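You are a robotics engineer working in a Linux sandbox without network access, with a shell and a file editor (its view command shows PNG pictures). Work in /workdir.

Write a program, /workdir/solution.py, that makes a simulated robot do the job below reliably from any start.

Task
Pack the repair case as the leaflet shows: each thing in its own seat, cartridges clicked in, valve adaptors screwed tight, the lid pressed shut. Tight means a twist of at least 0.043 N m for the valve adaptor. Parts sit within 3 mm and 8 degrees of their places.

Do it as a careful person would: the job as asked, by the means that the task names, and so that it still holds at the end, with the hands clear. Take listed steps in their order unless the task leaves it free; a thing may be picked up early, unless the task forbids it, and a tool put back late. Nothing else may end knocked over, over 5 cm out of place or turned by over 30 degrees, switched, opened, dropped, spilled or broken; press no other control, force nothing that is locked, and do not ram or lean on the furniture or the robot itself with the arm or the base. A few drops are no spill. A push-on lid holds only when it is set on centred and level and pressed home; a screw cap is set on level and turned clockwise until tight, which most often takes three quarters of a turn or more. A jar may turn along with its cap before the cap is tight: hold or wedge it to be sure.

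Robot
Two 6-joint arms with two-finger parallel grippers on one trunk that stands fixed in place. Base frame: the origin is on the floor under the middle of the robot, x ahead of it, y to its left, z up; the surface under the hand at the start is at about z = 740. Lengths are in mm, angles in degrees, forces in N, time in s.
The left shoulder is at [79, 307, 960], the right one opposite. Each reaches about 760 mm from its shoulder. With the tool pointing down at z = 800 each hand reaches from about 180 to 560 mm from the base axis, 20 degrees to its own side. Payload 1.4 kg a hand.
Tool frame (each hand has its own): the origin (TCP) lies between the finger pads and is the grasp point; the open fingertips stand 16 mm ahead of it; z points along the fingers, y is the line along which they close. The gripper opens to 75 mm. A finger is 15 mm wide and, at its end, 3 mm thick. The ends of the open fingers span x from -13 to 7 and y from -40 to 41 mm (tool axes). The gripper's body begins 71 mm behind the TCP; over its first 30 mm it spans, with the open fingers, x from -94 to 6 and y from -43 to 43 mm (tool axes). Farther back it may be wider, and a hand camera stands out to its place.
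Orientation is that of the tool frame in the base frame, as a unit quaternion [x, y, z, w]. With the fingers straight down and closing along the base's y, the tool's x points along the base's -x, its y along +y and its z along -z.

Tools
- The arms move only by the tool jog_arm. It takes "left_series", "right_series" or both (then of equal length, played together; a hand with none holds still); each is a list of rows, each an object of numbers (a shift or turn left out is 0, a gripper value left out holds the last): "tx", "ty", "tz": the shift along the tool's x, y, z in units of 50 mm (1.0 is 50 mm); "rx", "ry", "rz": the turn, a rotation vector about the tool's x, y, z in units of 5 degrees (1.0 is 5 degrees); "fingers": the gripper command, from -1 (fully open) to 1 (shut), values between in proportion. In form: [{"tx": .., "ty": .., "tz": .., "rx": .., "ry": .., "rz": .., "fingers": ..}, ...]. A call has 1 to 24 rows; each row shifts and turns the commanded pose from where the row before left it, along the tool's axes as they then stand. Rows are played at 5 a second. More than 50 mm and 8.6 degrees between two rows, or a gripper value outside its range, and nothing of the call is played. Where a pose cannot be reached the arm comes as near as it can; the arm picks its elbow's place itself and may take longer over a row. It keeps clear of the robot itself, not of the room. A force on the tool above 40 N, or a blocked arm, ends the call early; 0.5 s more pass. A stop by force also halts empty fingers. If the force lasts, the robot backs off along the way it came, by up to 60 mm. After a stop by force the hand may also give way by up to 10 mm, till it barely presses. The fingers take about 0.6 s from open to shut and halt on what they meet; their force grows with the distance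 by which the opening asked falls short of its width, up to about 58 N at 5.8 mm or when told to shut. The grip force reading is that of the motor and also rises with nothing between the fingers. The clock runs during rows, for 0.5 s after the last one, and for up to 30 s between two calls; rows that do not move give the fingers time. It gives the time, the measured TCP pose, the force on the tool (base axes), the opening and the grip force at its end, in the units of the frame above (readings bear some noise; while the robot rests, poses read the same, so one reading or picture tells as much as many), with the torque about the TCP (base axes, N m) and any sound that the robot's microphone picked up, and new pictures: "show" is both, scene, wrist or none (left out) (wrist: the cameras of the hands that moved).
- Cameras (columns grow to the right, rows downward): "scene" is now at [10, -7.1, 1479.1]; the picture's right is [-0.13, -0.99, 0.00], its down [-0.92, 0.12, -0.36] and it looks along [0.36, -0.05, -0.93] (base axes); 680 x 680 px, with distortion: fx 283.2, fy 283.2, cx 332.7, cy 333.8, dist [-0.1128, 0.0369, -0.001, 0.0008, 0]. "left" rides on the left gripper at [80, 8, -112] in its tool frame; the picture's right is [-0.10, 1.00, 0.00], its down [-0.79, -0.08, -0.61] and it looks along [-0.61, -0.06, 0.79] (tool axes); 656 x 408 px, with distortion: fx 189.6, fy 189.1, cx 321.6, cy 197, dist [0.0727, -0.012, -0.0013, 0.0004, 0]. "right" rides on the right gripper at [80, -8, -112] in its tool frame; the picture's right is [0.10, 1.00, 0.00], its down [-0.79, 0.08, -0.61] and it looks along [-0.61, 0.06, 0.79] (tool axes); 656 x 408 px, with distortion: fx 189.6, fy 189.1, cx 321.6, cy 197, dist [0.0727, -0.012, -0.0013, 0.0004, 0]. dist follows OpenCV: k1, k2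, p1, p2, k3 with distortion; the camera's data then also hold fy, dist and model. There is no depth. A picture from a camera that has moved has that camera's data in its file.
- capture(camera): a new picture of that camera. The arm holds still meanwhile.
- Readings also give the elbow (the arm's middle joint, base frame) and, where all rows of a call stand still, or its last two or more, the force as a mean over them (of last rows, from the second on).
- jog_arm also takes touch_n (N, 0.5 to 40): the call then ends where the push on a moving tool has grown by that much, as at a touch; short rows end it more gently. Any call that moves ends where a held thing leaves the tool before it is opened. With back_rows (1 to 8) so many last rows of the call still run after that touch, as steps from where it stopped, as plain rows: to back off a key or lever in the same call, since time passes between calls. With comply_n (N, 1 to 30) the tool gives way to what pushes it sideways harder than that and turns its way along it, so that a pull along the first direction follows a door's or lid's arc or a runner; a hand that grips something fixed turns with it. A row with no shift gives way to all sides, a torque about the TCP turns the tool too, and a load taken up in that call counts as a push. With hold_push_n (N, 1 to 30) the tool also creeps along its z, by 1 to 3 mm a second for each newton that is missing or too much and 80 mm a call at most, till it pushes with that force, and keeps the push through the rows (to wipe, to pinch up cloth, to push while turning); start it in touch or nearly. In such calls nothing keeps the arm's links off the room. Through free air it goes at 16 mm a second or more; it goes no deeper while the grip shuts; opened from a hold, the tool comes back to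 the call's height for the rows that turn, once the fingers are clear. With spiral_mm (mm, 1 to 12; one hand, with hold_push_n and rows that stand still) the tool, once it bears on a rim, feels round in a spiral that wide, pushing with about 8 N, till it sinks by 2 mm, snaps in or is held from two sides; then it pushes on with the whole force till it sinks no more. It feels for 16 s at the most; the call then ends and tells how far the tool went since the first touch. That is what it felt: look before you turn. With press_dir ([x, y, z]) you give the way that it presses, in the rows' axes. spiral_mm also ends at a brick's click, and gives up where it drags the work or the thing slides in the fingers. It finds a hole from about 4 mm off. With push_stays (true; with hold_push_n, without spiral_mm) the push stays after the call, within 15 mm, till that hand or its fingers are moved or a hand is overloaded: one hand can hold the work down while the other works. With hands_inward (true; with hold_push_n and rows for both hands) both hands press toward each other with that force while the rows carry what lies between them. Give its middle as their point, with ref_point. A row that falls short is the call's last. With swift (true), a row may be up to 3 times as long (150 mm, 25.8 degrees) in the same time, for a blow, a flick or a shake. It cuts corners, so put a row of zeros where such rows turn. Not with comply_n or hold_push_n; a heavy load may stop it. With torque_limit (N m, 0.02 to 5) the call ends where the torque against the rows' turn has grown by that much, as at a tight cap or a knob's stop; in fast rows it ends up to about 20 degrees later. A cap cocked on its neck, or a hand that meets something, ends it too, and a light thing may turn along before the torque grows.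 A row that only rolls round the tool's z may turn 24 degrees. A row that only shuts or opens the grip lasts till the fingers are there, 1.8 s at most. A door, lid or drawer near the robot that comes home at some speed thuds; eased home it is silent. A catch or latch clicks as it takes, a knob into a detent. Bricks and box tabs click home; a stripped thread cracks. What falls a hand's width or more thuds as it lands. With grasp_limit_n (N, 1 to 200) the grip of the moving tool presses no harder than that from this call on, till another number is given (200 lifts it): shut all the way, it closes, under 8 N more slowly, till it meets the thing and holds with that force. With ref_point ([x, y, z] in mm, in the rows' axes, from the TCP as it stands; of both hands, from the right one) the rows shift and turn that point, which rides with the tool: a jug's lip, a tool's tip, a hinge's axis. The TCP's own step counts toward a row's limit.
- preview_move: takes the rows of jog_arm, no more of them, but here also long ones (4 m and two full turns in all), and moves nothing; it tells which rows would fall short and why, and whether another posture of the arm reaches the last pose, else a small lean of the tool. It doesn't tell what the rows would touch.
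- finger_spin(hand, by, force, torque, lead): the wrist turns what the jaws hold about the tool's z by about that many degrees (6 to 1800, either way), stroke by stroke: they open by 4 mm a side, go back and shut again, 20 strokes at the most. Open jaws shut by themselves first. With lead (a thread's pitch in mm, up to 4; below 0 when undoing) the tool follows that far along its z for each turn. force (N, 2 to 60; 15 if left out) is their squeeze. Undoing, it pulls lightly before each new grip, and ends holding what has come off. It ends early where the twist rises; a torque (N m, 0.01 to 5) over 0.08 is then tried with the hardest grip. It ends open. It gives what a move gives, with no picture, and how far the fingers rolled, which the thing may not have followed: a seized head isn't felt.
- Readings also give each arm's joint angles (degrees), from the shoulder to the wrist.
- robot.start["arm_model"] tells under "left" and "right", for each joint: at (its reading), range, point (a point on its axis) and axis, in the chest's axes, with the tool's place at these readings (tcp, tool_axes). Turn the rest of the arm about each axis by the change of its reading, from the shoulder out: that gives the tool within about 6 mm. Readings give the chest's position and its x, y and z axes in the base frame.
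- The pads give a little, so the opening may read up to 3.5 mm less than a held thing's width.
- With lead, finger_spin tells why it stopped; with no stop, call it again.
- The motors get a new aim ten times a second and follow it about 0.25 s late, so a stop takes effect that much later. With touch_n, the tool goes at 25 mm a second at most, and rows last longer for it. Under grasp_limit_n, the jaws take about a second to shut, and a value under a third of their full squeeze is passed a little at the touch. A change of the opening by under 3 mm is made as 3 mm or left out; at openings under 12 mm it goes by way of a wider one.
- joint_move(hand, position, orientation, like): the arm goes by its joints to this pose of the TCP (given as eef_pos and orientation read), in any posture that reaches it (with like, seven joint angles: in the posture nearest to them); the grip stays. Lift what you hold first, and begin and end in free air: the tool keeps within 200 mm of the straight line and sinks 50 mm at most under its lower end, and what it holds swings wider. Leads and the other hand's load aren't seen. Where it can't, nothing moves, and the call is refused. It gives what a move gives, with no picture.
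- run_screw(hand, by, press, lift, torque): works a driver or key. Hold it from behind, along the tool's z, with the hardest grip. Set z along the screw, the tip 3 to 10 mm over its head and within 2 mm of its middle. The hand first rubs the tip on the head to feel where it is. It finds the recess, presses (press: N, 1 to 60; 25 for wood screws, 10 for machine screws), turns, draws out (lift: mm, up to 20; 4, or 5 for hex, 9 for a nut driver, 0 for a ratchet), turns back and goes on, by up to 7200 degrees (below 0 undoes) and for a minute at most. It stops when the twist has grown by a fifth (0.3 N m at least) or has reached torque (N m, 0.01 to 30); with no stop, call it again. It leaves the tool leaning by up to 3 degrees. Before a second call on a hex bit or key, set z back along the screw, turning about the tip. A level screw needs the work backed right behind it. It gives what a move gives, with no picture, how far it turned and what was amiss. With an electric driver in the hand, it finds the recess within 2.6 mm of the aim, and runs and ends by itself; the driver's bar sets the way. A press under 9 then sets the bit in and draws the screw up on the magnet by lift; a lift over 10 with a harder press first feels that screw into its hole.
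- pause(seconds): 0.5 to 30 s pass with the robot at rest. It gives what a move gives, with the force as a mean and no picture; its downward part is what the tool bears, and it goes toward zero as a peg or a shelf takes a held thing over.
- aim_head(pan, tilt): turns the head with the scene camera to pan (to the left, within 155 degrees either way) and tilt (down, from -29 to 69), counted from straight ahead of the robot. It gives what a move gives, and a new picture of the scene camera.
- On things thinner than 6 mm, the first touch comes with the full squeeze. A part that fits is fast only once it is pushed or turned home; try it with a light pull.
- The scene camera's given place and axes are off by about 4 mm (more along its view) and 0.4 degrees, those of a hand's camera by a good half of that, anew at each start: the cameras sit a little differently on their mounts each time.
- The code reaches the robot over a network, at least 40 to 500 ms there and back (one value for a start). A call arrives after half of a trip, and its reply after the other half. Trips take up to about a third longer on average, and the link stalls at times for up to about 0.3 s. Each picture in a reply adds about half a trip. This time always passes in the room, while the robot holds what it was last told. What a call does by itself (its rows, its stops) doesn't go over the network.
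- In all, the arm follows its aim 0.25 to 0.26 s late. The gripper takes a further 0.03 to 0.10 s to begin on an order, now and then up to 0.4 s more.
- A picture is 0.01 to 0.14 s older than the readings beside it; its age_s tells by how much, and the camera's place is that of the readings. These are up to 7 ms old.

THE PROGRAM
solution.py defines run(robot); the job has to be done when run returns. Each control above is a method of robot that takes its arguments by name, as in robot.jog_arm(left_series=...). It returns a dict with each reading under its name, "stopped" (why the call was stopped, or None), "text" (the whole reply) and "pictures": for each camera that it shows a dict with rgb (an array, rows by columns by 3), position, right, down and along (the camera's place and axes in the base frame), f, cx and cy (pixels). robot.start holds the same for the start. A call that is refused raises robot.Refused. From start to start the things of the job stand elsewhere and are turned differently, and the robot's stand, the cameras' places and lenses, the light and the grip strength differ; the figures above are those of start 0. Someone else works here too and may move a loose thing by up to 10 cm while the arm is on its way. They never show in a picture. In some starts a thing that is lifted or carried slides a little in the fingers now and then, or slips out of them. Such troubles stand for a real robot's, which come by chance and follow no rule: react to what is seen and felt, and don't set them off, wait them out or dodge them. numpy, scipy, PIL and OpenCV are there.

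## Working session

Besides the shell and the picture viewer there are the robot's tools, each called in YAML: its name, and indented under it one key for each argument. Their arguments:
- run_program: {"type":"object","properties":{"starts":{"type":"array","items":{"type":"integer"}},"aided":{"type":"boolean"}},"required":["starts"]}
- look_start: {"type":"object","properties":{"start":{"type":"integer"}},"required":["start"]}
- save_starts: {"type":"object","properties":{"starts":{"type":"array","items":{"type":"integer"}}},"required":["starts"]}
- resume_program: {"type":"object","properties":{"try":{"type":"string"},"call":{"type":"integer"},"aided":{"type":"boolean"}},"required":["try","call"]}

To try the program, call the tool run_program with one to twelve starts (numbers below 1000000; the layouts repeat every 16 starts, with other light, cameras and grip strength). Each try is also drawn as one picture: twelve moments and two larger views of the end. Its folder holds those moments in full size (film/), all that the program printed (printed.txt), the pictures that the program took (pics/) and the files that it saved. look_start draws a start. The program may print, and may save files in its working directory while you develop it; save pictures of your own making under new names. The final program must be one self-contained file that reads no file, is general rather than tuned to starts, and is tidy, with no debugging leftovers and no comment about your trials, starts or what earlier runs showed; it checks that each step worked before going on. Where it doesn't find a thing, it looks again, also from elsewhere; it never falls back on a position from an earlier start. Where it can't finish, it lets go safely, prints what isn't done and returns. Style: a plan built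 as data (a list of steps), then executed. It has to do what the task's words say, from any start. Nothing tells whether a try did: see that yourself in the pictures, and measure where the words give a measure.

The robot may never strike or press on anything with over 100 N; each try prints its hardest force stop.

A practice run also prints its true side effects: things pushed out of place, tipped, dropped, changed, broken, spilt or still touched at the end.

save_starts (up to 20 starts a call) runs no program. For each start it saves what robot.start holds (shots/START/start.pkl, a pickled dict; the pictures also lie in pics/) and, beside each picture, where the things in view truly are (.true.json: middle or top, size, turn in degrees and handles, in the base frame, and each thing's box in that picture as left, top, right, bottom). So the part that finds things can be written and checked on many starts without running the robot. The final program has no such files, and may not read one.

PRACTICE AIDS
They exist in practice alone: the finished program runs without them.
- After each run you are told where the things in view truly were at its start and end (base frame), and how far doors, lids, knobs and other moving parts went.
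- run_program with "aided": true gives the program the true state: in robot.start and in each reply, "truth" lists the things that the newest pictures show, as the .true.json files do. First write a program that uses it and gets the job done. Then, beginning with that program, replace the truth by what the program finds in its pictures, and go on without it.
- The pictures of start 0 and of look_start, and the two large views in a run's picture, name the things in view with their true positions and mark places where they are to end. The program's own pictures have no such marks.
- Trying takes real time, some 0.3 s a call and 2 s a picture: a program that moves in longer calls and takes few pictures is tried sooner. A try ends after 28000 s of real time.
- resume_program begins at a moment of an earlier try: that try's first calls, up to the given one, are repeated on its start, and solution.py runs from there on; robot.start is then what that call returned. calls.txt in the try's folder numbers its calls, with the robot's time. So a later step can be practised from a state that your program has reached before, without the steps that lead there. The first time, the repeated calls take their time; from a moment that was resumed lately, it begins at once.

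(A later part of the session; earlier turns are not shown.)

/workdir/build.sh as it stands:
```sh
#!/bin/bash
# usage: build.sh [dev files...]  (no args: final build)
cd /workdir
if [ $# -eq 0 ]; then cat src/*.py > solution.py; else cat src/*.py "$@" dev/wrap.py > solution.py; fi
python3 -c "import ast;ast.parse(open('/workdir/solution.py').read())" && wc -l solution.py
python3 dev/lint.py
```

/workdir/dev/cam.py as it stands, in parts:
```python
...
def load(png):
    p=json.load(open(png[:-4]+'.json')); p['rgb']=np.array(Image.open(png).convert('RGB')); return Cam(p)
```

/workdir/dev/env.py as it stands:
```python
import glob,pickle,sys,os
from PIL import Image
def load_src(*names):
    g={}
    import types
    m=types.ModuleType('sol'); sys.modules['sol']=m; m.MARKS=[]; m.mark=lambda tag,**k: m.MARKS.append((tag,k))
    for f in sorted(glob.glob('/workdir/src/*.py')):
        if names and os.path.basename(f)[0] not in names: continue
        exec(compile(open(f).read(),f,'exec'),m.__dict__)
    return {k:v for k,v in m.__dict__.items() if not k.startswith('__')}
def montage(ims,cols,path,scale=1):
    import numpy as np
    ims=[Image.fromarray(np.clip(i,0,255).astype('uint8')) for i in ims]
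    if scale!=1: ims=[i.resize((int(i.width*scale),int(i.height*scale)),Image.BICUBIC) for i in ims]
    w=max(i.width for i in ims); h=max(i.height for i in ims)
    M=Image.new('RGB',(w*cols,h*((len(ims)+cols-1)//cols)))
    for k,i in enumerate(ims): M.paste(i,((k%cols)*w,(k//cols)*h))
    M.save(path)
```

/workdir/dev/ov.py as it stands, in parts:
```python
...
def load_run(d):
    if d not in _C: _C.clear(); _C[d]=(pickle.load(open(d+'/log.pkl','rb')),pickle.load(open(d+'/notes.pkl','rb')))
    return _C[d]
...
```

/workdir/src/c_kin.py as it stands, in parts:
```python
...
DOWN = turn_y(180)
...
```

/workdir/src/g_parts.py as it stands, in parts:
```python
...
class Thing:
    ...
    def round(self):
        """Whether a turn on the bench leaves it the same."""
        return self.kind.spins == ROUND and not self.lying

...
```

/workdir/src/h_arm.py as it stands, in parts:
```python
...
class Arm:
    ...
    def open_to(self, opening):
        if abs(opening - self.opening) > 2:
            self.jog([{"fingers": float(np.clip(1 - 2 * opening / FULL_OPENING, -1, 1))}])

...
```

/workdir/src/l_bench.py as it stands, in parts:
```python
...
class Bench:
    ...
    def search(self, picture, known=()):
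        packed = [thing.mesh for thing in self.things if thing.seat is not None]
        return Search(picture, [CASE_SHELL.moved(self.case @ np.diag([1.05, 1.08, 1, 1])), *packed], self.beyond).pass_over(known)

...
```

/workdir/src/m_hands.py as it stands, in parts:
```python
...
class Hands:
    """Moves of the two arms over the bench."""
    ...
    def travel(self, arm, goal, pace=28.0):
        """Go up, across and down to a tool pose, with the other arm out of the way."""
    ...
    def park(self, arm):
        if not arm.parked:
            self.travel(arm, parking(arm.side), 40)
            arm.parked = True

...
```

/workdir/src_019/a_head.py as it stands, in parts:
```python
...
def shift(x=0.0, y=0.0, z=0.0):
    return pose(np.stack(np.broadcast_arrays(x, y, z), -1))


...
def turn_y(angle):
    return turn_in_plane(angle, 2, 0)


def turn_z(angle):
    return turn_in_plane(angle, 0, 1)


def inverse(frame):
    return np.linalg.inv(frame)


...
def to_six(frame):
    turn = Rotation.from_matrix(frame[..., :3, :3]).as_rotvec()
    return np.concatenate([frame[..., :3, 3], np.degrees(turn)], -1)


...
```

```bash
cd /workdir/dev; cat show.py | head -60; cat sm.py; cat wrap.py; cat yrun.py; ls ../runs | tail -20
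```

```text
from env import *
import numpy as np
np.set_printoptions(linewidth=220,suppress=True,precision=1)
globals().update(load_src('a'))
def f(b): return "None" if b is None else ' '.join(f'{x:.1f}'.replace('0.','.') if abs(x)<1 else f'{x:.1f}' if abs(x)<20 else f'{x:.0f}' for x in np.ravel(b))
def lines(d):
    for t,i,k in pickle.load(open(d+'/notes.pkl','rb')):
        if t in('find','lidview','seek','play','state') and '-f' not in sys.argv: continue
        if '-q' in sys.argv and (t in('over','thing','touch','load','shut') or t=='held' and k['likeness'][7]>max(.1,k['likeness'].max()-.12) or t=='case' and k['score']>.6): continue
        if t in('load','thing'): e=k['found']@inverse(k['guess']); c=k['guess'][:3,3]; s=f"{t}{i} {k['score']:.2f} [{f(np.r_[carry(e,c)-c,to_six(e)[3:]])}]"
        elif t=='done': s=f'done{i}'
        elif t=='held': L=k['likeness']; s=f"held{i} {L[7]:.2f}"+(f"/{L.max():.2f}@{L.argmax()-7}" if L.argmax()!=7 else '')
        elif t=='case':
            if k['score']>.7 and '-v' not in sys.argv: continue
            s=f"case{i} {k['score']:.2f} [{f(k['change'])}]"
        else: s=f"{t}{i} "+' '.join((f'{a}={b}' if isinstance(b,str) or isinstance(b,list) and a!='gaps' else a*bool(b) if isinstance(b,(bool,np.bool_)) else f'{a}={f(b)}') for a,b in k.items() if not(isinstance(b,np.ndarray) and b.ndim>1) and a not in('sways','side'if t!='plan' else '','kind' if t in('height','packed') else ''))
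        yield t,' '.join(s.split())
if __name__=='__main__':
    W=[w for w in sys.argv[2:] if w[0]!='-']; on=not W
    for t,s in lines(sys.argv[1]):
        if t=='begin': on=not W or any(w in s for w in W)
        if on: print(('\n' if t=='begin' else '')+s,end=' | ')
    print()
from ov import *
def sh(n): return n.replace('lay in ','').replace('stand in ','').replace('click in ','').replace('screw on ','').replace('press on ','').replace(' lever','').replace('valve ','').replace('lamp ','').replace('brake ','')
for d in sys.argv[1:]:
    log,notes=load_run(d); B=[(i,k['kind']) for t,i,k in notes if t=='begin']+[(len(log),'')]; o=[]
    for (a,n),(b,_) in zip(B,B[1:]):
        N=[(t,k) for t,i,k in notes if a<=i<b or i==b and t in('trouble',)]
        c=lambda w: sum(t==w for t,k in N)
        snd=[str(log[i][2].get('heard'))[:14] for i in range(a+1,min(b+1,len(log))) if isinstance(log[i][2],dict) and log[i][2].get('heard')]
        o.append(f"{sh(n)[:9]}@{a}+{b-a}"+(f" p{c('plan')}" if c('plan')>1 else '')+(f" s{c('sunk')}" if c('sunk')>1 else '')+(f" T{c('trouble')}" if c('trouble') else '')+(f" pull{c('pull')}" if c('pull') else '')+(f" {snd}" if snd else ''))
    print(d[8:],' | '.join(o))
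    tr=next((l[2]['truth'] for l in log[::-1] if isinstance(l[2],dict) and l[2].get('truth')),[])
    print('   ',[(t['name'][-8:],t['centre'],t['yaw'],t['tilt']) for t in tr if any(w in t['name'] for w in('lid','adaptor','case'))])


# ================= dev wrapper
import pickle as _pk, time as _tm, traceback as _tb
def _small(r):
    if not r.get('pictures'): return r
    return {**r,'pictures':{n:{**d,'rgb':cv2.imencode('.jpg',np.ascontiguousarray(np.asarray(d['rgb'])[...,2::-1]),[cv2.IMWRITE_JPEG_QUALITY,90,cv2.IMWRITE_JPEG_SAMPLING_FACTOR,cv2.IMWRITE_JPEG_SAMPLING_FACTOR_444])[1].tobytes()} for n,d in r['pictures'].items()}}
class _Log:
    def __init__(s,r): s._r=r; s.start=r.start; s.Refused=r.Refused; s.log=[('start',{},r.start)]; s.tag=''
    def __getattr__(s,name):
        def f(**k):
            try: out=getattr(s._r,name)(**k)
            except s.Refused as e: s.log.append((name,k,str(e))); raise
            s.log.append((name,k,_small(out))); return out
        return f
NOTES=[]
def mark(tag,**k): NOTES.append((tag,len(_ROBOT.log)-1,k))
_run=run
def run(robot):
    global _ROBOT
    _ROBOT=_Log(robot); t=_tm.time()
    try: _run(_ROBOT)
    except Exception: print(_tb.format_exc()[-1500:])
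    finally:
        _pk.dump(_ROBOT.log,open('log.pkl','wb')); _pk.dump(NOTES,open('notes.pkl','wb')); print('real',round(_tm.time()-t),'cpu',round(_tm.process_time()))


# ================= dev: go on after failed steps
import traceback as _tb2
ONLY = None
def run(robot):
    packer = Packer(robot)
    for step in PLAN:
        if len(robot.log) > 1650: print('BUDGET', step.text); break
        if ONLY and not any(w in step.text for w in ONLY): continue
        try:
            ok = packer.carry_out(step)
            if not ok:
                print('FAILED', step.text); packer.recover(step)
        except Exception:
            print('CRASH', step.text, _tb2.format_exc()[-700:])
            try: packer.recover(step)
            except Exception: print('CRASH2', _tb2.format_exc()[-400:])
        mark('state', things=np.array([[list(KINDS).index(t.kind.name), *t.centre, t.seat is not None] for t in packer.bench.things]).reshape(-1, 5), case=packer.bench.case)
019_start2
019_start4
019_start5
020_start12
020_start3
020_start6
020_start8
021_start1
021_start11
021_start13
021_start5
022_start7
023_start0
023_start2
023_start4
023_start7
024_start0
024_start14
024_start7
024_start9
```

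```bash
cd /workdir/dev; cat > tx.py <<'E'
import sys,pickle,re
log=pickle.load(open(sys.argv[1]+'/log.pkl','rb'))
a,b=int(sys.argv[2]),int(sys.argv[3])
for i,(c,args,r) in enumerate(log):
    if a<=i<=b and isinstance(r,dict) and 'text' in r:
        t=r['text']
        if r.get('stopped') or any(w in t for w in('out of reach','would meet')):
            print(i,c,r.get('stopped'),[l for l in t.split('\n') if any(w in l for w in('out of reach','would meet'))][:2], [round(x) for x in r['left_eef_pos']],[round(x) for x in r['right_eef_pos']])
E
python3 tx.py ../runs/024_start7 0 3000 | cut -c1-520 | tail -24
```

```text
651 jog_arm stopped in row 9 (left hand): the torque grew by the amount asked; the commanded pose is now the measured one [] [333, -54, 775] [166, -527, 1012]
660 jog_arm stopped in row 3 (left hand): the torque grew by the amount asked; the commanded pose is now the measured one [] [329, -57, 776] [166, -527, 1012]
886 jog_arm stopped in row 3 (left hand): the torque grew by the amount asked; the commanded pose is now the measured one [] [298, -58, 777] [167, -526, 1012]
895 jog_arm stopped in row 3 (left hand): the torque grew by the amount asked; the commanded pose is now the measured one [] [299, -59, 777] [167, -526, 1012]
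905 jog_arm None ["left hand out of reach, approached as far as the arm can: row 4 (row 4: the arm would meet the robot's body; short by 4.0 mm and 1.0 degrees)"] [167, 501, 762] [167, -526, 1012]
1086 jog_arm None ["right hand out of reach, approached as far as the arm can: row 3 (row 3: the arm would meet the robot's body; short by 15.0 mm and 0.0 degrees)"] [157, 535, 1022] [166, 17, 884]
1095 jog_arm None ["left hand out of reach, approached as far as the arm can: row 3 (row 3: the arm would meet the robot's body; short by 17.0 mm and 1.0 degrees)"] [163, -2, 887] [166, -526, 1013]
1105 jog_arm None ["right hand out of reach, approached as far as the arm can: row 3 (row 3: the arm would meet the robot's body; short by 12.0 mm and 0.0 degrees)"] [157, 534, 1019] [167, 17, 884]
1114 jog_arm None ["left hand out of reach, approached as far as the arm can: row 3 (row 3: the arm would meet the robot's body; short by 16.0 mm and 1.0 degrees)"] [163, -3, 886] [166, -528, 1013]
1124 jog_arm None ["right hand out of reach, approached as far as the arm can: row 4 (row 4: the arm would meet the robot's body; short by 17.0 mm and 0.0 degrees)"] [157, 535, 1017] [169, 16, 884]
1133 jog_arm None ["left hand out of reach, approached as far as the arm can: row 3 (row 3: the arm would meet the robot's body; short by 15.0 mm and 1.0 degrees)"] [162, -3, 886] [165, -524, 1012]
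1142 jog_arm None ["left hand out of reach, approached as far as the arm can: row 10 (row 10: the arm would meet the robot's body; short by 23.0 mm and 1.0 degrees)"] [175, 401, 878] [165, -524, 1011]
1150 jog_arm None ["left hand out of reach, approached as far as the arm can: row 13 (row 13: the arm would meet the robot's body; short by 6.0 mm and 1.0 degrees)"] [177, 397, 879] [165, -524, 1011]
1158 jog_arm None ["left hand out of reach, approached as far as the arm can: row 9 (row 9: the arm would meet the robot's body; short by 4.0 mm and 0.0 degrees)"] [172, 400, 880] [165, -524, 1011]
1166 jog_arm None ["left hand out of reach, approached as far as the arm can: row 13 (row 13: the arm would meet the robot's body; short by 5.0 mm and 0.0 degrees)"] [174, 396, 880] [165, -524, 1011]
1174 jog_arm None ["left hand out of reach, approached as far as the arm can: row 13 (row 13: the arm would meet the robot's body; short by 17.0 mm and 1.0 degrees)"] [175, 396, 877] [165, -524, 1011]
1182 jog_arm None ["left hand out of reach, approached as far as the arm can: row 10 (row 10: the arm would meet the robot's body; short by 23.0 mm and 1.0 degrees)"] [172, 399, 880] [165, -524, 1011]
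```

```bash
cd /workdir; cat src/a_head.py | sed -n 1,101p; cat src/c_kin.py; cat src/j_calibrate.py
```

```text
"""Pack the touring repair case as its leaflet shows.

The head camera finds the things on the bench. A hand camera then measures each thing, and the
case, by matching a drawing of it to the picture. The joints are steered one by one against their
friction. Lengths are in mm, angles in degrees, and a pose is a 4 x 4 matrix.
"""
import itertools
import math
from dataclasses import dataclass, field

import cv2
import numpy as np
from scipy.optimize import least_squares
from scipy.spatial.transform import Rotation

BENCH_Z = 740.0


class Trouble(Exception):
    """A step did not go as it should."""


# ---------------------------------------------------------------- poses

def pose(place=(0, 0, 0), turn=None):
    result = np.zeros(np.shape(place)[:-1] + (4, 4)) + np.eye(4)
    result[..., :3, 3] = place
    if turn is not None:
        result[..., :3, :3] = turn
    return result


def shift(x=0.0, y=0.0, z=0.0):
    return pose(np.stack(np.broadcast_arrays(x, y, z), -1))


def turn_in_plane(angle, i, j):
    result = np.zeros(np.shape(angle) + (4, 4)) + np.eye(4)
    c, s = np.cos(np.radians(angle)), np.sin(np.radians(angle))
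    result[..., i, i], result[..., i, j], result[..., j, i], result[..., j, j] = c, -s, s, c
    return result


def turn_x(angle):
    return turn_in_plane(angle, 1, 2)


def turn_y(angle):
    return turn_in_plane(angle, 2, 0)


def turn_z(angle):
    return turn_in_plane(angle, 0, 1)


def inverse(frame):
    return np.linalg.inv(frame)


def carry(frame, points):
    """Points in the frame's parent; a stack of frames takes a list of points."""
    turned = np.asarray(points, float) @ np.swapaxes(frame[..., :3, :3], -1, -2)
    return turned + (frame[:3, 3] if frame.ndim == 2 else frame[..., None, :3, 3])


def from_six(six):
    """The pose of a shift and a rotation vector."""
    return pose(six[:3], cv2.Rodrigues(np.radians(np.asarray(six[3:6], float)))[0])


def to_six(frame):
    turn = Rotation.from_matrix(frame[..., :3, :3]).as_rotvec()
    return np.concatenate([frame[..., :3, 3], np.degrees(turn)], -1)


def between(first, second, share):
    """The pose at a share of the straight way from one pose to another."""
    return first @ from_six(to_six(inverse(first) @ second) * share)


def angle_of(y, x):
    return np.degrees(np.arctan2(y, x))


def yaw_of(frame, axis=0):
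    return angle_of(frame[..., 1, axis], frame[..., 0, axis])


def lean_of(frame):
    """How far the z axis stands from upright."""
    return np.degrees(np.arccos(np.clip(frame[..., 2, 2], -1, 1)))


def wrapped(angle, period=360.0):
    return (angle + period / 2) % period - period / 2


def norm(vectors):
    return np.linalg.norm(vectors, axis=-1)


# ---------------------------------------------------------------- the arms' build

SIGNS = {"left": -1, "right": 1}
JOINT_RANGE = np.array([[-148, -88, 16, -88, 2, -118], [173, 118, 175, 88, 178, 118]], float)
UPPER_ARM, FOREARM, WRIST_LINK = 264.0, (-60.0, 0.0, 245.0), 74.0
TCP_FROM_WRIST = np.array([44.0, 0.0, 166.3])
DOWN = turn_y(180)


def arm_base(side):
    return np.array([60.0, -300.0 * SIGNS[side], 960.0])


def elbow_pose(side, joints):
    turned = pose(arm_base(side)) @ turn_z(SIGNS[side] * joints[..., 0])
    return turned @ shift(20) @ turn_y(joints[..., 1]) @ shift(z=UPPER_ARM)


def tool_pose(side, joints):
    sign = SIGNS[side]
    wrist = elbow_pose(side, joints) @ turn_y(joints[..., 2]) @ pose(FOREARM) @ turn_y(joints[..., 3])
    hand = shift(z=WRIST_LINK) @ turn_x(sign * (joints[..., 4] - 90)) @ turn_z(sign * joints[..., 5])
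    return wrist @ hand @ pose(TCP_FROM_WRIST)


def joints_for(side, tool, least_elbow=0.0):
    """The joint angles for tool poses. Those that are too far off for the least bend of the elbow are drawn in."""
    sign = SIGNS[side]
    x, y, z = np.moveaxis((tool @ pose(-TCP_FROM_WRIST))[..., :3, 3] - arm_base(side), -1, 0)
    heading = angle_of(y, x)
    seen = turn_z(-heading) @ tool
    pitch = angle_of(seen[..., 0, 2], seen[..., 2, 2]) % 360
    swing = -np.degrees(np.arcsin(np.clip(seen[..., 1, 2], -1, 1)))
    roll = yaw_of(turn_x(-swing) @ turn_y(-pitch) @ seen)
    out = np.hypot(x, y) - 20 - WRIST_LINK * np.sin(np.radians(pitch))
    up = z - WRIST_LINK * np.cos(np.radians(pitch))
    forearm = norm(FOREARM)
    bend = np.arccos(np.clip((out ** 2 + up ** 2 - UPPER_ARM ** 2 - forearm ** 2) / (2 * UPPER_ARM * forearm), -1, 1))
    bend = np.maximum(bend, np.radians(least_elbow + angle_of(FOREARM[0], FOREARM[2])))
    shoulder = angle_of(out, up) - angle_of(forearm * np.sin(bend), UPPER_ARM + forearm * np.cos(bend))
    elbow = np.degrees(bend) - angle_of(FOREARM[0], FOREARM[2])
    return np.stack([sign * heading, shoulder, elbow, pitch - shoulder - elbow, 90 + sign * swing, sign * roll], -1)


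def joint_room(joints):
    """How far the nearest joint is from an end of its range."""
    return np.minimum(joints - JOINT_RANGE[0], JOINT_RANGE[1] - joints).min(-1)


def leverage(side, joints, point=(0, 0, 0)):
    """How a point of the tool shifts, and how the tool turns, for a degree of each joint: a 6 x 6 matrix."""
    here, nudged = (tool_pose(side, angles) @ pose(point) for angles in (joints, joints + 0.01 * np.eye(6)))
    return np.hstack([nudged[:, :3, 3] - here[:3, 3], to_six(nudged @ inverse(here))[:, 3:]]).T / 0.01


def read_joints(side, reply):
    """The joint readings, with their rounding undone by the places of the tool and the elbow."""
    def places(angles):
        return np.concatenate([tool_pose(side, angles)[..., :3, 3], elbow_pose(side, angles)[..., :3, 3]], -1)

    joints = np.delete(np.array(reply[side + "_joint angles"], float), 2)
    slope = (places(joints + 0.01 * np.eye(6)) - places(joints)).T / 0.01
    miss = np.concatenate([reply[side + "_eef_pos"], reply[side + "_elbow"]]) - places(joints)
    weighted = slope.T * [100, 100, 100, 9, 9, 0]
    return joints + np.linalg.solve(weighted @ slope + 800 * np.eye(6), weighted @ miss)


# ---------------------------------------------------------------- where the hands truly are

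def find_mount(arm):
    """Correct the place of the hand's camera by where it sees the open fingers."""
    picture = arm.look(with_fingers=True)
    picture.hidden[238:] = True
    found = match(picture, painter(fingers_mesh(arm.opening), flat=True), inverse(arm.mount),
                  [4, 4, 4, 0.01, 0.01, 0.01], (2.5, 1.5, 1.0, 0.7))
    return inverse(found.view) if found.score > 0.6 else arm.mount


def viewpoints(arm, target, terrain, count):
    """Tool poses that look at a point from postures as unlike as can be."""
    yaw, tilt, roll, aside, distance = np.array(list(itertools.product(
        range(-135, 136, 15), (-25, -10, 5, 20, 35), (-25, 0, 25), (-22, 0, 22), (240, 300, 380)))).T
    turns = turn_z(yaw) @ turn_y(-tilt) @ turn_x(roll) @ DOWN
    eyes = turns @ arm.mount @ turn_x(10) @ turn_y(aside) @ shift(z=distance)
    tools = pose(target - eyes[:, :3, 3]) @ turns
    joints = arm.solve(tools)
    fit = (joint_room(joints) > 8) & (-eyes[:, 2, 2] > 0.6) & (tools[:, 0, 3] > 260) & (tools[:, 2, 3] < 1020)
    fit[fit] = terrain.room(carry(tools[fit], np.vstack([BODY_SPOTS, finger_spots(FULL_OPENING)]))) > 50
    if not fit.any():
        return []
    tools, joints, cost = tools[fit], joints[fit], (np.abs(aside) + np.abs(roll) + np.abs(distance - 300) / 4)[fit]
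    chosen = [np.argmin(cost + np.abs(joints[:, 5]) / 2)]
    while len(chosen) < count:
        apart = norm((joints[:, None] - joints[chosen]) * [1, 1, 1, 1, 1.3, 0.5]).min(1)
        chosen.append(np.argmax(apart - 0.3 * cost))
    return list(tools[chosen])


def fit_play(arm, sightings):
    """The play of the joints, from views of one thing at nearly one posture, reached from either side."""
    def misses(play):
        places = np.array([arm.tool_at(angles - way * play / 2) @ arm.mount @ view for angles, way, view in sightings])
        apart = to_six(inverse(places[:-1]) @ places[1:]) / [0.15, 0.15, 0.15, 0.04, 0.04, 0.04]
        return np.append(apart, (play - USUAL_PLAY) / (0.8 * USUAL_PLAY + 0.001))

    return np.clip(least_squares(misses, USUAL_PLAY, loss="soft_l1").x, 0, 0.8) * (USUAL_PLAY > 0)


def fit_arms(arms, sightings, mounts, case):
    """Give the arms the offsets, chest and camera mounts with which they see the case where the head sees it."""
    def apply(values):
        chest = shift(z=960) @ from_six(values[:6]) @ shift(z=-960)
        for arm, own in zip(arms, values[6:].reshape(2, 12)):
            arm.chest, arm.frame, arm.offsets, arm.mount = chest, chest, own[:6], mounts[arm] @ from_six(own[6:])

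    def misses(scaled):
        apply(scaled * spread)
        seen = np.array([arm.tool_at(angles + arm.offsets) @ arm.mount @ view for arm, angles, view in sightings])
        return np.concatenate([(to_six(inverse(case) @ seen) / [1.4, 1.4, 1.0, 0.25, 0.25, 0.3]).ravel(), scaled])

    spread = np.array([6, 7, 3, 1, 1, 1.65] + 2 * ([2.0] * 6 + [0.3, 0.3, 1.0, 0.25, 0.25, 0.25]))
    apply(least_squares(misses, np.zeros(len(spread)), loss="soft_l1", f_scale=2.5).x * spread)
```

```bash
cd /workdir/dev; cat > tx2.py <<'E'
from ov import *
log,notes=load_run(sys.argv[1])
for i in map(int,sys.argv[2:]):
    c,a,r=log[i]; side='left' if 'left_series' in a else 'right'
    R=Rotation.from_quat(r[side+'_orientation']).as_matrix()
    print(i,side,np.round(r[side+'_eef_pos']),'x',R[:,0].round(2),'z',R[:,2].round(2),r[side+'_width'],np.round(r[side+'_joint angles']) if side+'_joint angles' in r else [k for k in r if 'joint' in k])
E
python3 tx2.py ../runs/024_start7 905 1086 1095 1142 1150 1158; grep -l preview_move *.py | head; python3 - <<'E'
import pickle,glob
for d in sorted(glob.glob('/workdir/runs/*/log.pkl'))[:14]:
    try: log=pickle.load(open(d,'rb'))
    except Exception as e: continue
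    for l in log:
        if l[0]=='preview_move': print(d,l[2]['text'][:600] if isinstance(l[2],dict) else l[2]); break
E
```

```text
905 left [167. 501. 762.] x [ 0.2 -1.  -0.1] z [ 0.   0.1 -1. ] 41.5 [-68.  18.   0. 142.  16.  90.  33.]
1086 right [166.  17. 884.] x [-1.  -0.   0.2] z [-0.2  0.  -1. ] 41.5 [59. 26.  0. 97. 62. 78. 58.]
1095 left [163.  -2. 887.] x [-1.   0.1  0.2] z [-0.2 -0.1 -1. ] 42.6 [ 58.  23.   0. 102.  60.  77.  53.]
1142 left [175. 401. 878.] x [-1.  -0.2  0.2] z [-0.2 -0.  -1. ] 35.7 [-31.  -1.   0. 133.  59.  94. -20.]
1150 left [177. 397. 879.] x [-0.9  0.3  0.2] z [-0.2  0.1 -1. ] 35.7 [-20.  -6.   0. 138.  58.  98. -38.]
1158 left [172. 400. 880.] x [-1.  -0.2  0.2] z [-0.2 -0.1 -1. ] 35.7 [-32.  -1.   0. 133.  60.  94. -20.]
y1.py
/workdir/runs/010_start7/log.pkl every row is in reach
```

```bash
cd /workdir; cat > dev/y11.py <<'E'


# ================= dev: probe the body's collision model
import pickle as _p2, re as _re
def run(robot):
    h = Hands(robot); L, R = h.arms
    h.park(R); h.park(L)
    h.travel(L, shift(330, 200, 900) @ DOWN)
    out = []
    def row(a, b):
        s = to_six(inverse(a) @ b) / [50, 50, 50, 5, 5, 5]
        return dict(zip(("tx", "ty", "tz", "rx", "ry", "rz"), s.tolist()))
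    for opening in (42, 10):
        L.open_to(opening)
        for y in ((20, 380) if opening > 20 else (20,)):
            for head, tilt in ((0, 0), (0, -15), (0, -30), (0, -45), (60, 0), (90, 0), (-60, 0), (-90, 0), (60, -25), (-60, -25)) if opening > 20 else ((0, 0), (90, 0), (0, -30)):
                for z in (752, 770, 790, 810, 830, 850, 865, 880, 895, 915):
                    turn = turn_y(-tilt) @ turn_z(head) @ DOWN
                    a, b = shift(310, y, z) @ turn, shift(90, y, z) @ turn
                    try: t = robot.preview_move(left_series=[row(L.aim, a), row(a, b)])["text"]
                    except robot.Refused as e: t = str(e)
                    out.append((opening, y, head, tilt, z, a, b, t))
    _p2.dump(out, open('probe.pkl', 'wb'))
    for o in out[:3]: print(o[:5], o[-1])
E
./build.sh dev/y11.py | tail -3
```

```text
attr? self level 976
attr? self ground 905
attr? self level 930
```

run_program:
  starts: [7]
  aided: true

```text
start 7: the program ran to its end; ended at 65 s after 239 calls; force stops 0; side effects: none; picture: runs/025_start7/film.png
truly, at the start (base frame, mm): repair case middle [326.0, 82.0, 751.0], turned -88.0 degrees; tyre lever middle [466.0, 353.0, 746.0], turned -114.0 degrees; tyre lever middle [358.0, 374.0, 746.0], turned 118.0 degrees; tyre lever middle [414.0, 530.0, 746.0], turned 15.0 degrees; rim tape middle [279.0, 383.0, 748.0], turned 68.0 degrees; patch tin middle [466.0, 154.0, 749.0], turned 57.0 degrees; round spoke key middle [475.0, 224.0, 746.0], turned -74.0 degrees; brake pad middle [233.0, 508.0, 747.0], turned 162.0 degrees; brake pad middle [217.0, 297.0, 747.0], turned -130.0 degrees; glue pot middle [177.0, 391.0, 755.0], turned 96.0 degrees; marking chalk middle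 [175.0, 9.0, 755.0], turned 38.0 degrees; inflator head middle [415.0, 268.0, 755.0], turned 127.0 degrees; lamp cell middle [545.0, 362.0, 755.0], turned -4.0 degrees; lamp cell middle [178.0, 480.0, 755.0], turned -47.0 degrees; gas cartridge middle [209.0, -265.0, 751.0], turned -69.0 degrees; gas cartridge middle [190.0, -481.0, 751.0], turned -176.0 degrees
truly, at the end (base frame, mm): repair case middle [326.0, 82.0, 751.0], turned -88.0 degrees; tyre lever middle [466.0, 353.0, 746.0], turned -114.0 degrees; tyre lever middle [358.0, 374.0, 746.0], turned 118.0 degrees; tyre lever middle [414.0, 530.0, 746.0], turned 15.0 degrees; rim tape middle [279.0, 383.0, 748.0], turned 68.0 degrees; patch tin middle [466.0, 154.0, 749.0], turned 57.0 degrees; round spoke key middle [475.0, 224.0, 746.0], turned -74.0 degrees; brake pad middle [233.0, 508.0, 747.0], turned 162.0 degrees; brake pad middle [217.0, 297.0, 747.0], turned -130.0 degrees; glue pot middle [177.0, 391.0, 755.0], turned 96.0 degrees; marking chalk middle [175.0, 9.0, 755.0], turned 38.0 degrees; inflator head middle [415.0, 268.0, 755.0], turned 127.0 degrees; lamp cell middle [545.0, 362.0, 755.0], turned -4.0 degrees; lamp cell middle [178.0, 480.0, 755.0], turned -47.0 degrees; gas cartridge middle [209.0, -265.0, 751.0], turned -69.0 degrees; gas cartridge middle [190.0, -481.0, 751.0], turned -176.0 degrees
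(42, 20, 0, 0, 752) left hand would fall short: row 2 (row 2: the arm would meet the robot's body; short by 166.0 mm and 0.0 degrees; no clear posture reaches the last pose from here)
(42, 20, 0, 0, 770) left hand would fall short: row 2 (row 2: the arm would meet the robot's body; short by 81.0 mm and 0.0 degrees; no clear posture reaches the last pose from here)
(42, 20, 0, 0, 790) left hand would fall short: row 2 (row 2: the arm would meet the robot's body; short by 81.0 mm and 0.0 degrees; no clear posture reaches the last pose from here)
real 51 cpu 1
```

```bash
cd /workdir/dev; cat > pb.py <<'E'
import pickle,re
out=pickle.load(open('../runs/025_start7/probe.pkl','rb'))
T={}
for op,y,head,tilt,z,a,b,t in out:
    m=re.search(r'row (\d)[^;]*?: ([^;]*); short by ([\d.]+) mm and ([\d.]+)',t)
    s='  ok ' if not m else (f'{90+float(m[3]):4.0f}'+('b' if 'body' in m[2] else 'r') if m[1]=='2' else '  r1 ')
    T.setdefault((op,y,head,tilt),[]).append(s)
print(' '*22,' '.join(f'{z:5d}' for z in (752, 770, 790, 810, 830, 850, 865, 880, 895, 915)))
for k,v in T.items(): print(f'{str(k):22}',' '.join(v))
E
python3 pb.py
```

```text
                         752   770   790   810   830   850   865   880   895   915
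(42, 20, 0, 0)          256b  171b  171b  171b  171b  171b  171b   ok    ok    ok 
(42, 20, 0, -15)        158b  164b  169b  175b  175b  175b  175b   ok    ok    ok 
(42, 20, 0, -30)        146b  157b  168b  177b  178b  178b   r1    r1    r1    r1 
(42, 20, 0, -45)         r1    r1    r1    r1    r1    r1    r1    r1    r1    r1 
(42, 20, 60, 0)         223b  206b  206b  205b  198b  191b  189r  189r  189r  189r
(42, 20, 90, 0)          r1    r1    r1    r1    r1    r1    r1    r1    r1    r1 
(42, 20, -60, 0)        209b  208b  208b  205b  198b  192b  189b   ok    ok    ok 
(42, 20, -90, 0)        210b  210b  210b  207b  198b  191b  189b   ok    ok    ok 
(42, 20, 60, -25)       184b  185b  191b  195b  195b  195b  191b  157b  108r   r1 
(42, 20, -60, -25)      184b  186b  191b  195b  195b  195b  191b   r1    r1    r1 
(42, 380, 0, 0)         256b  185b  171b  171b  171b  171b  171b  124b  127b  125b
(42, 380, 0, -15)       158b  164b  169b  175b  175b  175b  175b  113b  110b  110b
(42, 380, 0, -30)       146b  157b  168b  177b  178b  178b  178b  116b  110b   r1 
(42, 380, 0, -45)       132b  150b  169b  180b  180b   r1    r1    r1    r1    r1 
(42, 380, 60, 0)        225b  206b  206b  205b  198b  192b  189b  180b  173b  161b
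(42, 380, 90, 0)        210b  210b  210b  207b  198b  191b  189b  125b  121b  111b
(42, 380, -60, 0)       208b  208b  208b  205b  198b  192b  189b  148b  149b  145b
(42, 380, -90, 0)       210b  210b  210b  207b  198b  191b  189b  174b  174b  172b
(42, 380, 60, -25)      184b  185b  191b  195b  195b  195b  191b  157b  123b  108b
(42, 380, -60, -25)     184b  186b  191b  195b  195b  195b  191b  157b  119b  121b
(10, 20, 0, 0)          256b  171b  171b  171b  171b  171b  171b   ok    ok    ok 
(10, 20, 90, 0)          r1    r1    r1    r1    r1    r1    r1    r1    r1    r1 
(10, 20, 0, -30)        146b  157b  168b  177b  178b  178b   r1    r1    r1    r1 
```

```bash
cd /workdir/dev; python3 sm.py ../runs/024_start7 ../runs/024_start14 ../runs/024_start0 ../runs/024_start9 | cut -c1-900; python3 show.py ../runs/024_start7 "cell 1" "cell 2" | cut -c1-2600
```

```text
024_start7 look roun@0+65 | bring the@65+0 | green@65+33 | yellow@98+29 | blue@127+32 | cartridge@159+56 p2 ['snap'] | cartridge@215+92 p3 pull1 ['snap'] | spoke key@307+32 | patch tin@339+30 | rim tape@369+24 | pad 1@393+27 | pad 2@420+51 s3 | adaptor 1@471+191 p2 s5 | adaptor 2@662+235 p6 | cell 1@897+127 p2 s9 T1 | cell 2@1024+31 | inflator @1055+26 | chalk@1081+59 p6 T6 | glue pot@1140+48 p6 T6 | lid@1188+46 s2 ['snap'] | stand cle@1234+4
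    [('air case', [327.0, 80.0, 751.0], -88.0, 0), (' adaptor', [339.0, -41.0, 760.0], -148.0, 0)]
024_start14 look roun@0+58 | bring the@58+64 p4 | green@122+101 p2 pull1 | yellow@223+186 p3 pull3 | blue@409+263 p7 s9 T4 | cartridge@672+37 ['snap'] | cartridge@709+38 ['snap'] | spoke key@747+128 p3 s6 T1 | patch tin@875+31 | rim tape@906+26 | pad 1@932+58 p2 | pad 2@990+66 p2 s2 | adaptor 1@1056+141 p2 | adaptor 2@1197+169 p2 | cell 1@1366+28 | cell 2@1394+32 | inflator @1426+25 T1 | chalk@1451+35 T1 | glue pot@1486+32 | lid@1518+506 p9 s11 T6
    [('air case', [417.0, -137.0, 751.0], 95.0, 0)]
024_start0 look roun@0+60 | bring the@60+0 | green@60+53 p2 | yellow@113+62 p2 | blue@175+54 p2 | cartridge@229+28 ['snap'] | cartridge@257+29 ['snap'] | spoke key@286+56 p2 | patch tin@342+24 | rim tape@366+46 p2 | pad 1@412+28 | pad 2@440+48 p2 | adaptor 1@488+245 p5 s7 T1 | adaptor 2@733+170 p3 | cell 1@903+29 | cell 2@932+52 p2 | inflator @984+33 | chalk@1017+50 p2 | glue pot@1067+27 | lid@1094+193 p3 s6 T1 pull1 ['snap'] | stand cle@1287+4
    [('air case', [451.0, -201.0, 751.0], -91.0, 0)]
024_start9 look roun@0+55 | bring the@55+0 | green@55+82 p4 T1 pull1 | yellow@137+99 p2 s5 | blue@236+55 p2 | cartridge@291+26 ['snap'] | cartridge@317+25 ['snap'] | spoke key@342+24 | patch tin@366+28 | rim tape@394+33 | pad 1@427+28 | pad 2@455+58 p2 s2 | adaptor 1@513+319 p4 s17 T2 | adaptor 2@832+160 p3 | cell 1@992+32 | cell 2@1024+47 p2 | inflator @1071+28 | chalk@1099+47 p2 | glue pot@1146+31 | lid@1177+78 p2 s3 ['snap'] | stand cle@1255+4
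    [('air case', [462.0, -217.0, 751.0], -88.0, 0)]

begin897 kind=stand in lamp cell 1 | plan897 kind=lamp cell cost=1.7 side=left direct tilt=.0 | thing903 0.95 [.4 .2 1.7 -.0 -.0 -.0] | touch906 rise=-2.9 elbow=143 lean=1.0 finely | thing907 0.81 [-.6 1.2 -3.2 .0 -.0 .0] | shut908 opening=10.7 off=.7 5.7 tips=-.2 | load911 0.67 [-.1 .1 -.0 .0 .0 -.0] | held916 0.65 | over916 gap=13.9 change=.0 1.7 .0 -2.3 4.4 .0 lean=.9 | held923 0.69 | over923 gap=15.8 change=.0 2.1 .0 1.0 -.3 .0 lean=.6 | held926 0.70 | sunk926 elbow=56 lean=1.2 gaps=-1.2 -1.0 off=-.5 -.5 7.9 -.3 .9 .1 | held928 0.65 | over928 gap=4.3 change=.0 .6 .0 1.0 .3 .0 lean=.7 | held931 0.53 | sunk931 elbow=56 lean=1.3 gaps=3.0 3.1 off=1.2 1.1 12.0 .4 .5 .1 | held933 0.78 | over933 gap=8.8 change=.0 1.2 .0 4.0 -1.6 .0 lean=.6 | held936 0.72 | over936 gap=9.6 change=.0 1.2 .0 .1 -.1 .0 lean=.4 | held938 0.63 | sunk938 elbow=56 lean=.6 gaps=-3.1 -3.0 off=.7 .3 6.0 -.4 .4 .2 | held940 0.58 | over940 gap=8.0 change=.0 1.0 .0 -1.3 2.2 .0 lean=.9 | held946 0.65 | over946 gap=7.3 change=.0 .9 .0 -.2 .2 .0 lean=.9 | held948 0.55 | sunk948 elbow=56 lean=.9 gaps=.1 .2 off=.2 -.9 9.2 -.4 .7 .2 | held950 0.70 | over950 gap=13.5 change=.0 1.7 .0 -.3 .8 .0 lean=.7 | held954 0.55 | sunk954 elbow=56 lean=1.2 gaps=2.8 2.9 off=.7 1.9 11.9 .4 .5 .2 | held956 0.72 | over956 gap=8.5 change=.0 1.2 .0 5.4 -2.0 .0 lean=.7 | held959 0.58 | over959 gap=9.0 change=.0 1.2 .0 .2 .4 .0 lean=.6 | held967 0.59 | sunk967 elbow=57 lean=.6 gaps=-2.9 -2.8 off=-.0 -.4 6.2 -.4 .4 .2 | held969 0.59 | over969 gap=11.9 change=.0 1.5 .0 -.6 -.3 .0 lean=.0 | held977 0.48 | sunk977 elbow=56 lean=1.0 gaps=2.8 2.9 off=3.0 2.1 11.8 .3 -.3 .2 | held979 0.54 | over979 gap=10.8 change=.0 1.5 .0 6.9 1.5 .0 lean=.7 | held986 0.47 | over986 gap=10.1 change=.0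 1.3 .0 .1 .0 .0 lean=.8 | held988 0.49 | sunk988 elbow=56 lean=.8 gaps=-2.8 -2.6 off=-.7 .5 6.3 -.4 .6 .2 | trouble989 why=the lamp cell does not go into its seat | follow999 score=.7 change=-1.7 -1.7 .1 .0 .0 .1 | plan999 kind=lamp cell cost=1.8 side=left direct tilt=.0 | thing1003 0.86 [-1.4 -2.8 -3.0 -.0 -.0 -.0] | touch1006 rise=1.7 elbow=66 lean=.2 finely | thing1007 0.74 [.2 .3 1.3 .0 -.0 -.0] | shut1009 opening=10.7 off=-.8 -.1 tips=11.1 | load1012 0.68 [-.2 .4 -.0 -.0 -.0 .0] | held1015 0.61 | over1015 gap=11.3 change=.0 1.5 .0 -.6 -1.7 .0 lean=.2 | held1019 0.68 | over1019 gap=11.6 change=.0 1.5 .0 .1 -.2 .0 lean=.2 | held1021 0.49 | sunk1021 elbow=73 lean=.7 gaps=-11.4 -11.3 off=.3 -.3 -2.3 .1 -.2 -.2 | packed1024 score=.6 off=-.2 1.9 .4 | 
begin1024 kind=stand in lamp cell 2 | plan1024 kind=lamp cell cost=1.7 side=left direct tilt=.0 | thing1028 0.96 [-1.0 2.1 -.9 -.0 -.0 .0] | touch1031 rise=.1 elbow=143 lean=.1 finely | thing1032 0.81 [-.4 1.3 -3.3 .0 .0 -.0] | shut1038 opening=11.0 off=.4 -.0 tips=12.3 | load1041 0.82 [.1 .4 -.0 .0 .0 .0] | held1045 0.66 | over1045 gap=13.9 change=.0 2.0 .0 -1.3 3.3 .0 lean=1.1 | held1048 0.61 | over1048 gap=15.0 change=.0 2.0 .0 -.5 -.6 .0 lean=1.1 | held1052 0.54 | sunk1052 elbow=77 lean=1.2 gaps=-8.6 -8.3 off=.7 -.3 .5 -1.0 -.9 .3 | packed1055 score=.6 off=.9 -.2 -.4 | 
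```

```bash
cd /workdir/dev; python3 show.py ../runs/024_start14 "blue" | sed 's/change=[^|]*lean/lean/g; s/held[0-9]* [^|]*| //g' | cut -c1-4200; echo; python3 show.py ../runs/024_start14 "spoke" | sed 's/change=[^|]*lean/lean/g; s/held[0-9]* [^|]*| //g' | cut -c1-2600
```

```text
begin409 kind=lay in blue lever | plan409 kind=blue lever cost=24 side=left tilt=15.0 | thing414 0.75 [-1.8 10.3 2.4 .0 .0 1.1] | touch417 rise=-1.3 elbow=92 lean=15.2 | thing418 0.45 [-.9 .8 1.2 .0 .0 .2] | shut419 opening=14.9 off=-1.2 -.6 tips=-.1 | plan426 kind=blue lever cost=11.3 side=right direct tilt=15.0 | thing431 0.67 [4.8 .8 -.8 .0 -.0 -.5] | touch434 rise=-4.1 elbow=47 lean=16.3 finely | thing435 0.37 [-.8 1.4 -3.2 -.0 -.0 .3] | trouble435 why=the blue lever is not where it was | follow440 score=.9 change=-1.5 -3.6 -.1 .1 -.0 -.2 | plan443 kind=blue lever cost=18.7 side=right direct tilt=15.0 | thing448 0.61 [5.2 -.5 2.0 .0 -.0 -.9] | touch451 rise=-1.5 elbow=47 lean=15.6 finely | thing452 0.33 [3.5 -.6 4.4 .0 .0 .4] | trouble452 why=the blue lever is not where it was | follow457 score=.9 change=-1.0 .9 -.1 .1 -.0 .1 | strays480 finds=[('blue lever', np.float32(0.91), [488.0, 41.0, 746.0]), ('blue lever', np.float32(0.96), [487.0, 43.0, 746.0]), ('blue lever', np.float32(0.98), [488.0, 40.0, 746.0])] | strays484 finds=[('blue lever', np.float32(0.91), [488.0, 41.0, 746.0]), ('blue lever', np.float32(0.96), [487.0, 43.0, 746.0]), ('blue lever', np.float32(0.98), [488.0, 40.0, 746.0])] | plan484 kind=blue lever cost=17.3 side=right tilt=23 | thing487 0.73 [5.0 3.1 2.3 -.0 -.0 -.8] | trouble490 why=the fingers came down on something | follow495 score=.9 change=.2 -3.6 -.1 .1 -.0 -.0 | plan497 kind=blue lever cost=24 side=right tilt=30 | thing501 0.74 [5.8 -.7 1.8 -.0 -.0 -1.0] | touch504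 rise=-5.1 elbow=44 lean=30 | thing505 0.65 [2.0 -.1 -3.3 -.0 -.0 .1] | shut511 opening=14.9 off=1.1 4.2 tips=-1.2 | plan518 kind=blue lever cost=2.2 side=right direct tilt=.0 | thing520 0.61 [5.2 2.2 -2.5 .0 .0 .2] | touch523 rise=-.3 elbow=56 lean=.1 finely | thing524 0.72 [1.0 1.0 -2.2 -.0 .0 -.1] | shut534 opening=7.0 off=.6 -2.2 tips=4.6 | load537 0.67 [1.4 .7 -.0 -.0 .0 -.2] | over540 gap=12.7 lean=.6 | shoved548 depth=.4 went=3.4 3.4 -.7 past=.4 -1.5 corner=-1.0 1.0 | sunk550 elbow=128 lean=1.0 gaps=-3.1 -2.4 off=.3 -.2 1.4 .7 -.3 .1 | over552 gap=15.1 lean=14.1 rough | over554 gap=8.0 lean=.5 | shoved559 depth=1.4 went=2.0 2.8 -.5 past=-.6 .8 corner=-1.0 1.0 | sunk561 elbow=129 lean=.8 gaps=-3.1 -2.7 off=.4 -.1 1.2 -.1 -.3 -.2 | over563 gap=16.8 lean=13.3 rough | over565 gap=7.7 lean=.4 | shoved571 depth=1.0 went=2.6 2.0 -.5 past=.5 -.5 corner=-1.0 1.0 | sunk573 elbow=129 lean=.7 gaps=-3.0 -2.6 off=.3 -.1 1.3 .2 -.2 .3 | over575 gap=15.9 lean=13.5 rough | over577 gap=8.3 lean=.7 | shoved579 depth=1.2 went=.2 2.0 -.3 past=-.7 .5 corner=-1.0 1.0 | sunk581 elbow=129 lean=.8 gaps=-3.1 -2.5 off=.5 -.1 1.3 .0 -.3 -.2 | over583 gap=14.8 lean=13.3 rough | over585 gap=8.3 lean=.2 | shoved588 depth=1.3 went=2.5 2.4 -.5 past=-.4 .1 corner=-1.0 1.0 | sunk590 elbow=129 lean=.5 gaps=-2.7 -2.7 off=.3 -.2 1.4 .2 .0 .2 | over592 gap=15.3 lean=13.5 rough | over594 gap=8.0 lean=.4 | shoved604 depth=.8 went=3.1 2.7 -.5 past=.4 -1.0 corner=-1.0 1.0 | sunk606 elbow=128 lean=.6 gaps=-2.8 -2.7 off=.3 -.2 1.3 .4 -.0 .1 | over608 gap=16.1 lean=13.4 rough | over610 gap=8.3 lean=.4 | shoved613 depth=1.2 went=3.2 1.6 -.1 past=-.5 -1.4 corner=-1.0 1.0 | sunk615 elbow=128 lean=1.1 gaps=-3.2 -2.3 off=.4 .2 1.4 .5 -.4 .9 | over617 gap=15.0 lean=14.1 rough | over619 gap=8.7 lean=.1 | over621 gap=9.3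 lean=.2 | shoved625 depth=1.8 went=.1 .6 .0 past=1.1 .5 corner=-1.0 1.0 | sunk627 elbow=129 lean=.8 gaps=-2.8 -2.3 off=.4 -.2 1.5 .2 -.2 -.7 | trouble628 why=the blue lever does not go into its seat | follow638 score=.9 change=-1.0 -3.7 -.1 .1 -.0 -.3 | plan638 kind=blue lever cost=9.3 side=right direct tilt=.0 | thing641 0.68 [2.0 -1.9 .6 -.0 .0 -.0] | touch644 rise=.9 elbow=57 lean=.7 finely | thing645 0.73 [-.8 1.7 1.1 -.0 .0 .3] | shut655 opening=7.0 off=-.7 1.9 tips=7.3 | load658 0.61 [-.9 -.5 .1 .0 -.0 -.0] | over661 gap=11.5 lean=1.2 | over663 gap=11.5 lean=1.4 | shoved667 depth=1.1 went=3.3 2.6 -.5 past=1.3 .7 corner=-1.0 1.0 | sunk669 elbow=129 lean=.9 gaps=-6.4 -6.0 off=-1.4 .1 -2.1 -.3 .2 .3 | packed672 score=.5 off=2.0 .2 3.9 | 


begin747 kind=lay in spoke key | plan747 kind=spoke key cost=10.4 side=left tilt=.0 | thing751 0.78 [-4.5 5.7 .9 .0 -.0 .0] | touch754 rise=3.2 elbow=90 lean=.4 | thing755 0.69 [-.5 -3.6 4.0 .0 .0 .0] | shut756 opening=28 off=-1.9 -1.4 tips=-.0 | plan764 kind=spoke key cost=1.7 side=right direct tilt=.0 | thing770 0.74 [6.0 5.2 5.0 .0 .0 -.0] | touch773 rise=-6.3 elbow=78 lean=1.5 finely | thing774 0.71 [-2.3 2.5 -2.6 .0 .0 .0] | shut781 opening=28 off=-.0 -.0 tips=3.7 | load784 0.67 [-.7 .7 -.0 .0 -.0 .0] | over787 gap=11.2 lean=.1 | over794 gap=11.2 lean=.0 | sunk799 elbow=81 lean=1.7 gaps=6.5 6.8 off=-3.8 -1.4 20 -.6 -.3 -.1 | over801 gap=10.4 lean=.9 | over804 gap=10.7 lean=.8 | sunk806 elbow=82 lean=2.2 gaps=6.3 6.9 off=-3.0 -1.5 20 -1.2 -.4 -.3 | over808 gap=12.4 lean=1.0 | over814 gap=11.8 lean=.7 | sunk819 elbow=81 lean=2.5 gaps=6.0 6.8 off=-1.3 -1.5 20 -1.2 -.8 -.3 | over821 gap=8.8 lean=.9 | over824 gap=8.3 lean=.8 | sunk828 elbow=82 lean=2.0 gaps=6.1 6.6 off=-4.2 -2.0 20 -1.1 -.0 -.2 | over830 gap=12.7 lean=.5 | over833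 gap=12.4 lean=.5 | sunk836 elbow=81 lean=1.5 gaps=-3.1 -2.8 off=-3.7 4.0 10.8 .2 -.7 -.5 | load840 0.20 [-1.7 2.1 -.8 -.0 .0 -.0] | trouble840 why=the spoke key has slipped in the fingers | follow850 score=.8 change=-1.8 -2.0 -.1 .1 -.0 -.1 | plan850 kind=spoke key cost=1.9 side=right direct tilt=.0 | thing854 0.74 [-1.1 2.6 2.7 -.0 -.0 .0] | touch857 rise=-.6 elbow=63 lean=.3 finely | thing858 0.66 [-1.7 .7 2.9 .0 -.0 .0] | shut862 opening=28 off=.7 .6 tips=4.8 | load865 0.36 [-.3 .4 -.0 -.0 -.0 .0] | over867 gap=13.7 lean=1.0 | over869 gap=14.7 lean=.9 | sunk872 elbow=83 lean=.6 gaps=-14.9 -14.3 off=.2 -.4 -.8 -.8 .8 .3 | packed875 score=.6 off=.1 -.7 -.3 | 
```

```bash
cd /workdir/dev; cat ov.py | head -70; python3 ov.py ../runs/024_start14 784 787 799 819 836 872 raw
```

```text
from env import *
import numpy as np, cv2
np.set_printoptions(linewidth=220,suppress=True,precision=1)
globals().update(load_src())
_C={}
def load_run(d):
    if d not in _C: _C.clear(); _C[d]=(pickle.load(open(d+'/log.pkl','rb')),pickle.load(open(d+'/notes.pkl','rb')))
    return _C[d]
def unpack(d): return {**d,'rgb':cv2.imdecode(np.frombuffer(d['rgb'],np.uint8),1)[...,::-1]} if isinstance(d['rgb'],bytes) else d
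def pic_at(log,i,side):
    for j in range(i,-1,-1):
        r=log[j][2]
        if isinstance(r,dict) and side in r.get('pictures',{}): return Picture(unpack(r['pictures'][side])),r
def outline(img,P,mesh,col,Z,lo):
    Q=object.__new__(Picture); vars(Q).update(vars(P)); Q.matrix=P.matrix.copy(); Q.matrix[:2]*=Z; Q.matrix[:2,2]+=(Z-1)/2-np.array(lo)*Z; Q.height,Q.width=img.shape[:2]
    d=draw(Q,mesh.moved(inverse(P.camera)),2,1)
    if d is None: return
    g=(d.colour.sum(2)/3+200*d.cover).astype(np.float32); e=(np.abs(cv2.Sobel(g,-1,1,0,ksize=1))+np.abs(cv2.Sobel(g,-1,0,1,ksize=1)))>22
    e=e&(d.cover>0.5)
    img[d.window][e]=0.4*img[d.window][e]+0.6*np.array(col)
def tile(P,centre,meshes,half=55,Z=3,text='',gamma=0.75):
    c=P.pixels(carry(inverse(P.camera),centre)); lo=np.clip(np.rint(c-half).astype(int),0,[P.width-2*half,P.height-2*half])
    img=cv2.resize(P.rgb[lo[1]:lo[1]+2*half,lo[0]:lo[0]+2*half],None,fx=Z,fy=Z,interpolation=cv2.INTER_CUBIC); img=255*(np.clip(img,0,255)/255)**gamma
    for m,col in meshes: outline(img,P,m,col,Z,lo)
    img=np.clip(img,0,255).astype(np.uint8); cv2.putText(img,text,(3,13),0,0.45,(255,255,0),1); return img
def tiles(d,ids,case=False,half=55,Z=3,raw=False):
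    log,notes=load_run(d); out=[]
    for t,i,k in notes:
        if i in ids and 'camera' in k:
            P,r=pic_at(log,i,k['side']); P.camera=k['camera']; K=KINDS[k['kind']]
            ms=[(K.mesh.moved(k['found']),(255,0,255))]+([(CASE_MESH.moved(k['case']),(0,255,255))] if case and 'case' in k else [])
            c=carry(k['found'],K.centre)
            if raw: out.append(tile(P,c,[],half,Z,f"{t}{i}"))
            out.append(tile(P,c,ms,half,Z,f"{t}{i} {k['score']:.2f}"))
    return out
if __name__=='__main__':
    a=sys.argv; ids=[int(x) for x in a[2:] if x.isdigit()]
    montage(tiles(a[1],ids,'case' in a,raw='raw' in a),4,'/workdir/v/ov.png')Traceback (most recent call last):
  File "/workdir/dev/ov.py", line 38, in <module>
    montage(tiles(a[1],ids,'case' in a,raw='raw' in a),4,'/workdir/v/ov.png')
            ~~~~~^^^^^^^^^^^^^^^^^^^^^^^^^^^^^^^^^^^^^
  File "/workdir/dev/ov.py", line 34, in tiles
    out.append(tile(P,c,ms,half,Z,f"{t}{i} {k['score']:.2f}"))
                                            ~^^^^^^^^^
KeyError: 'score'
```

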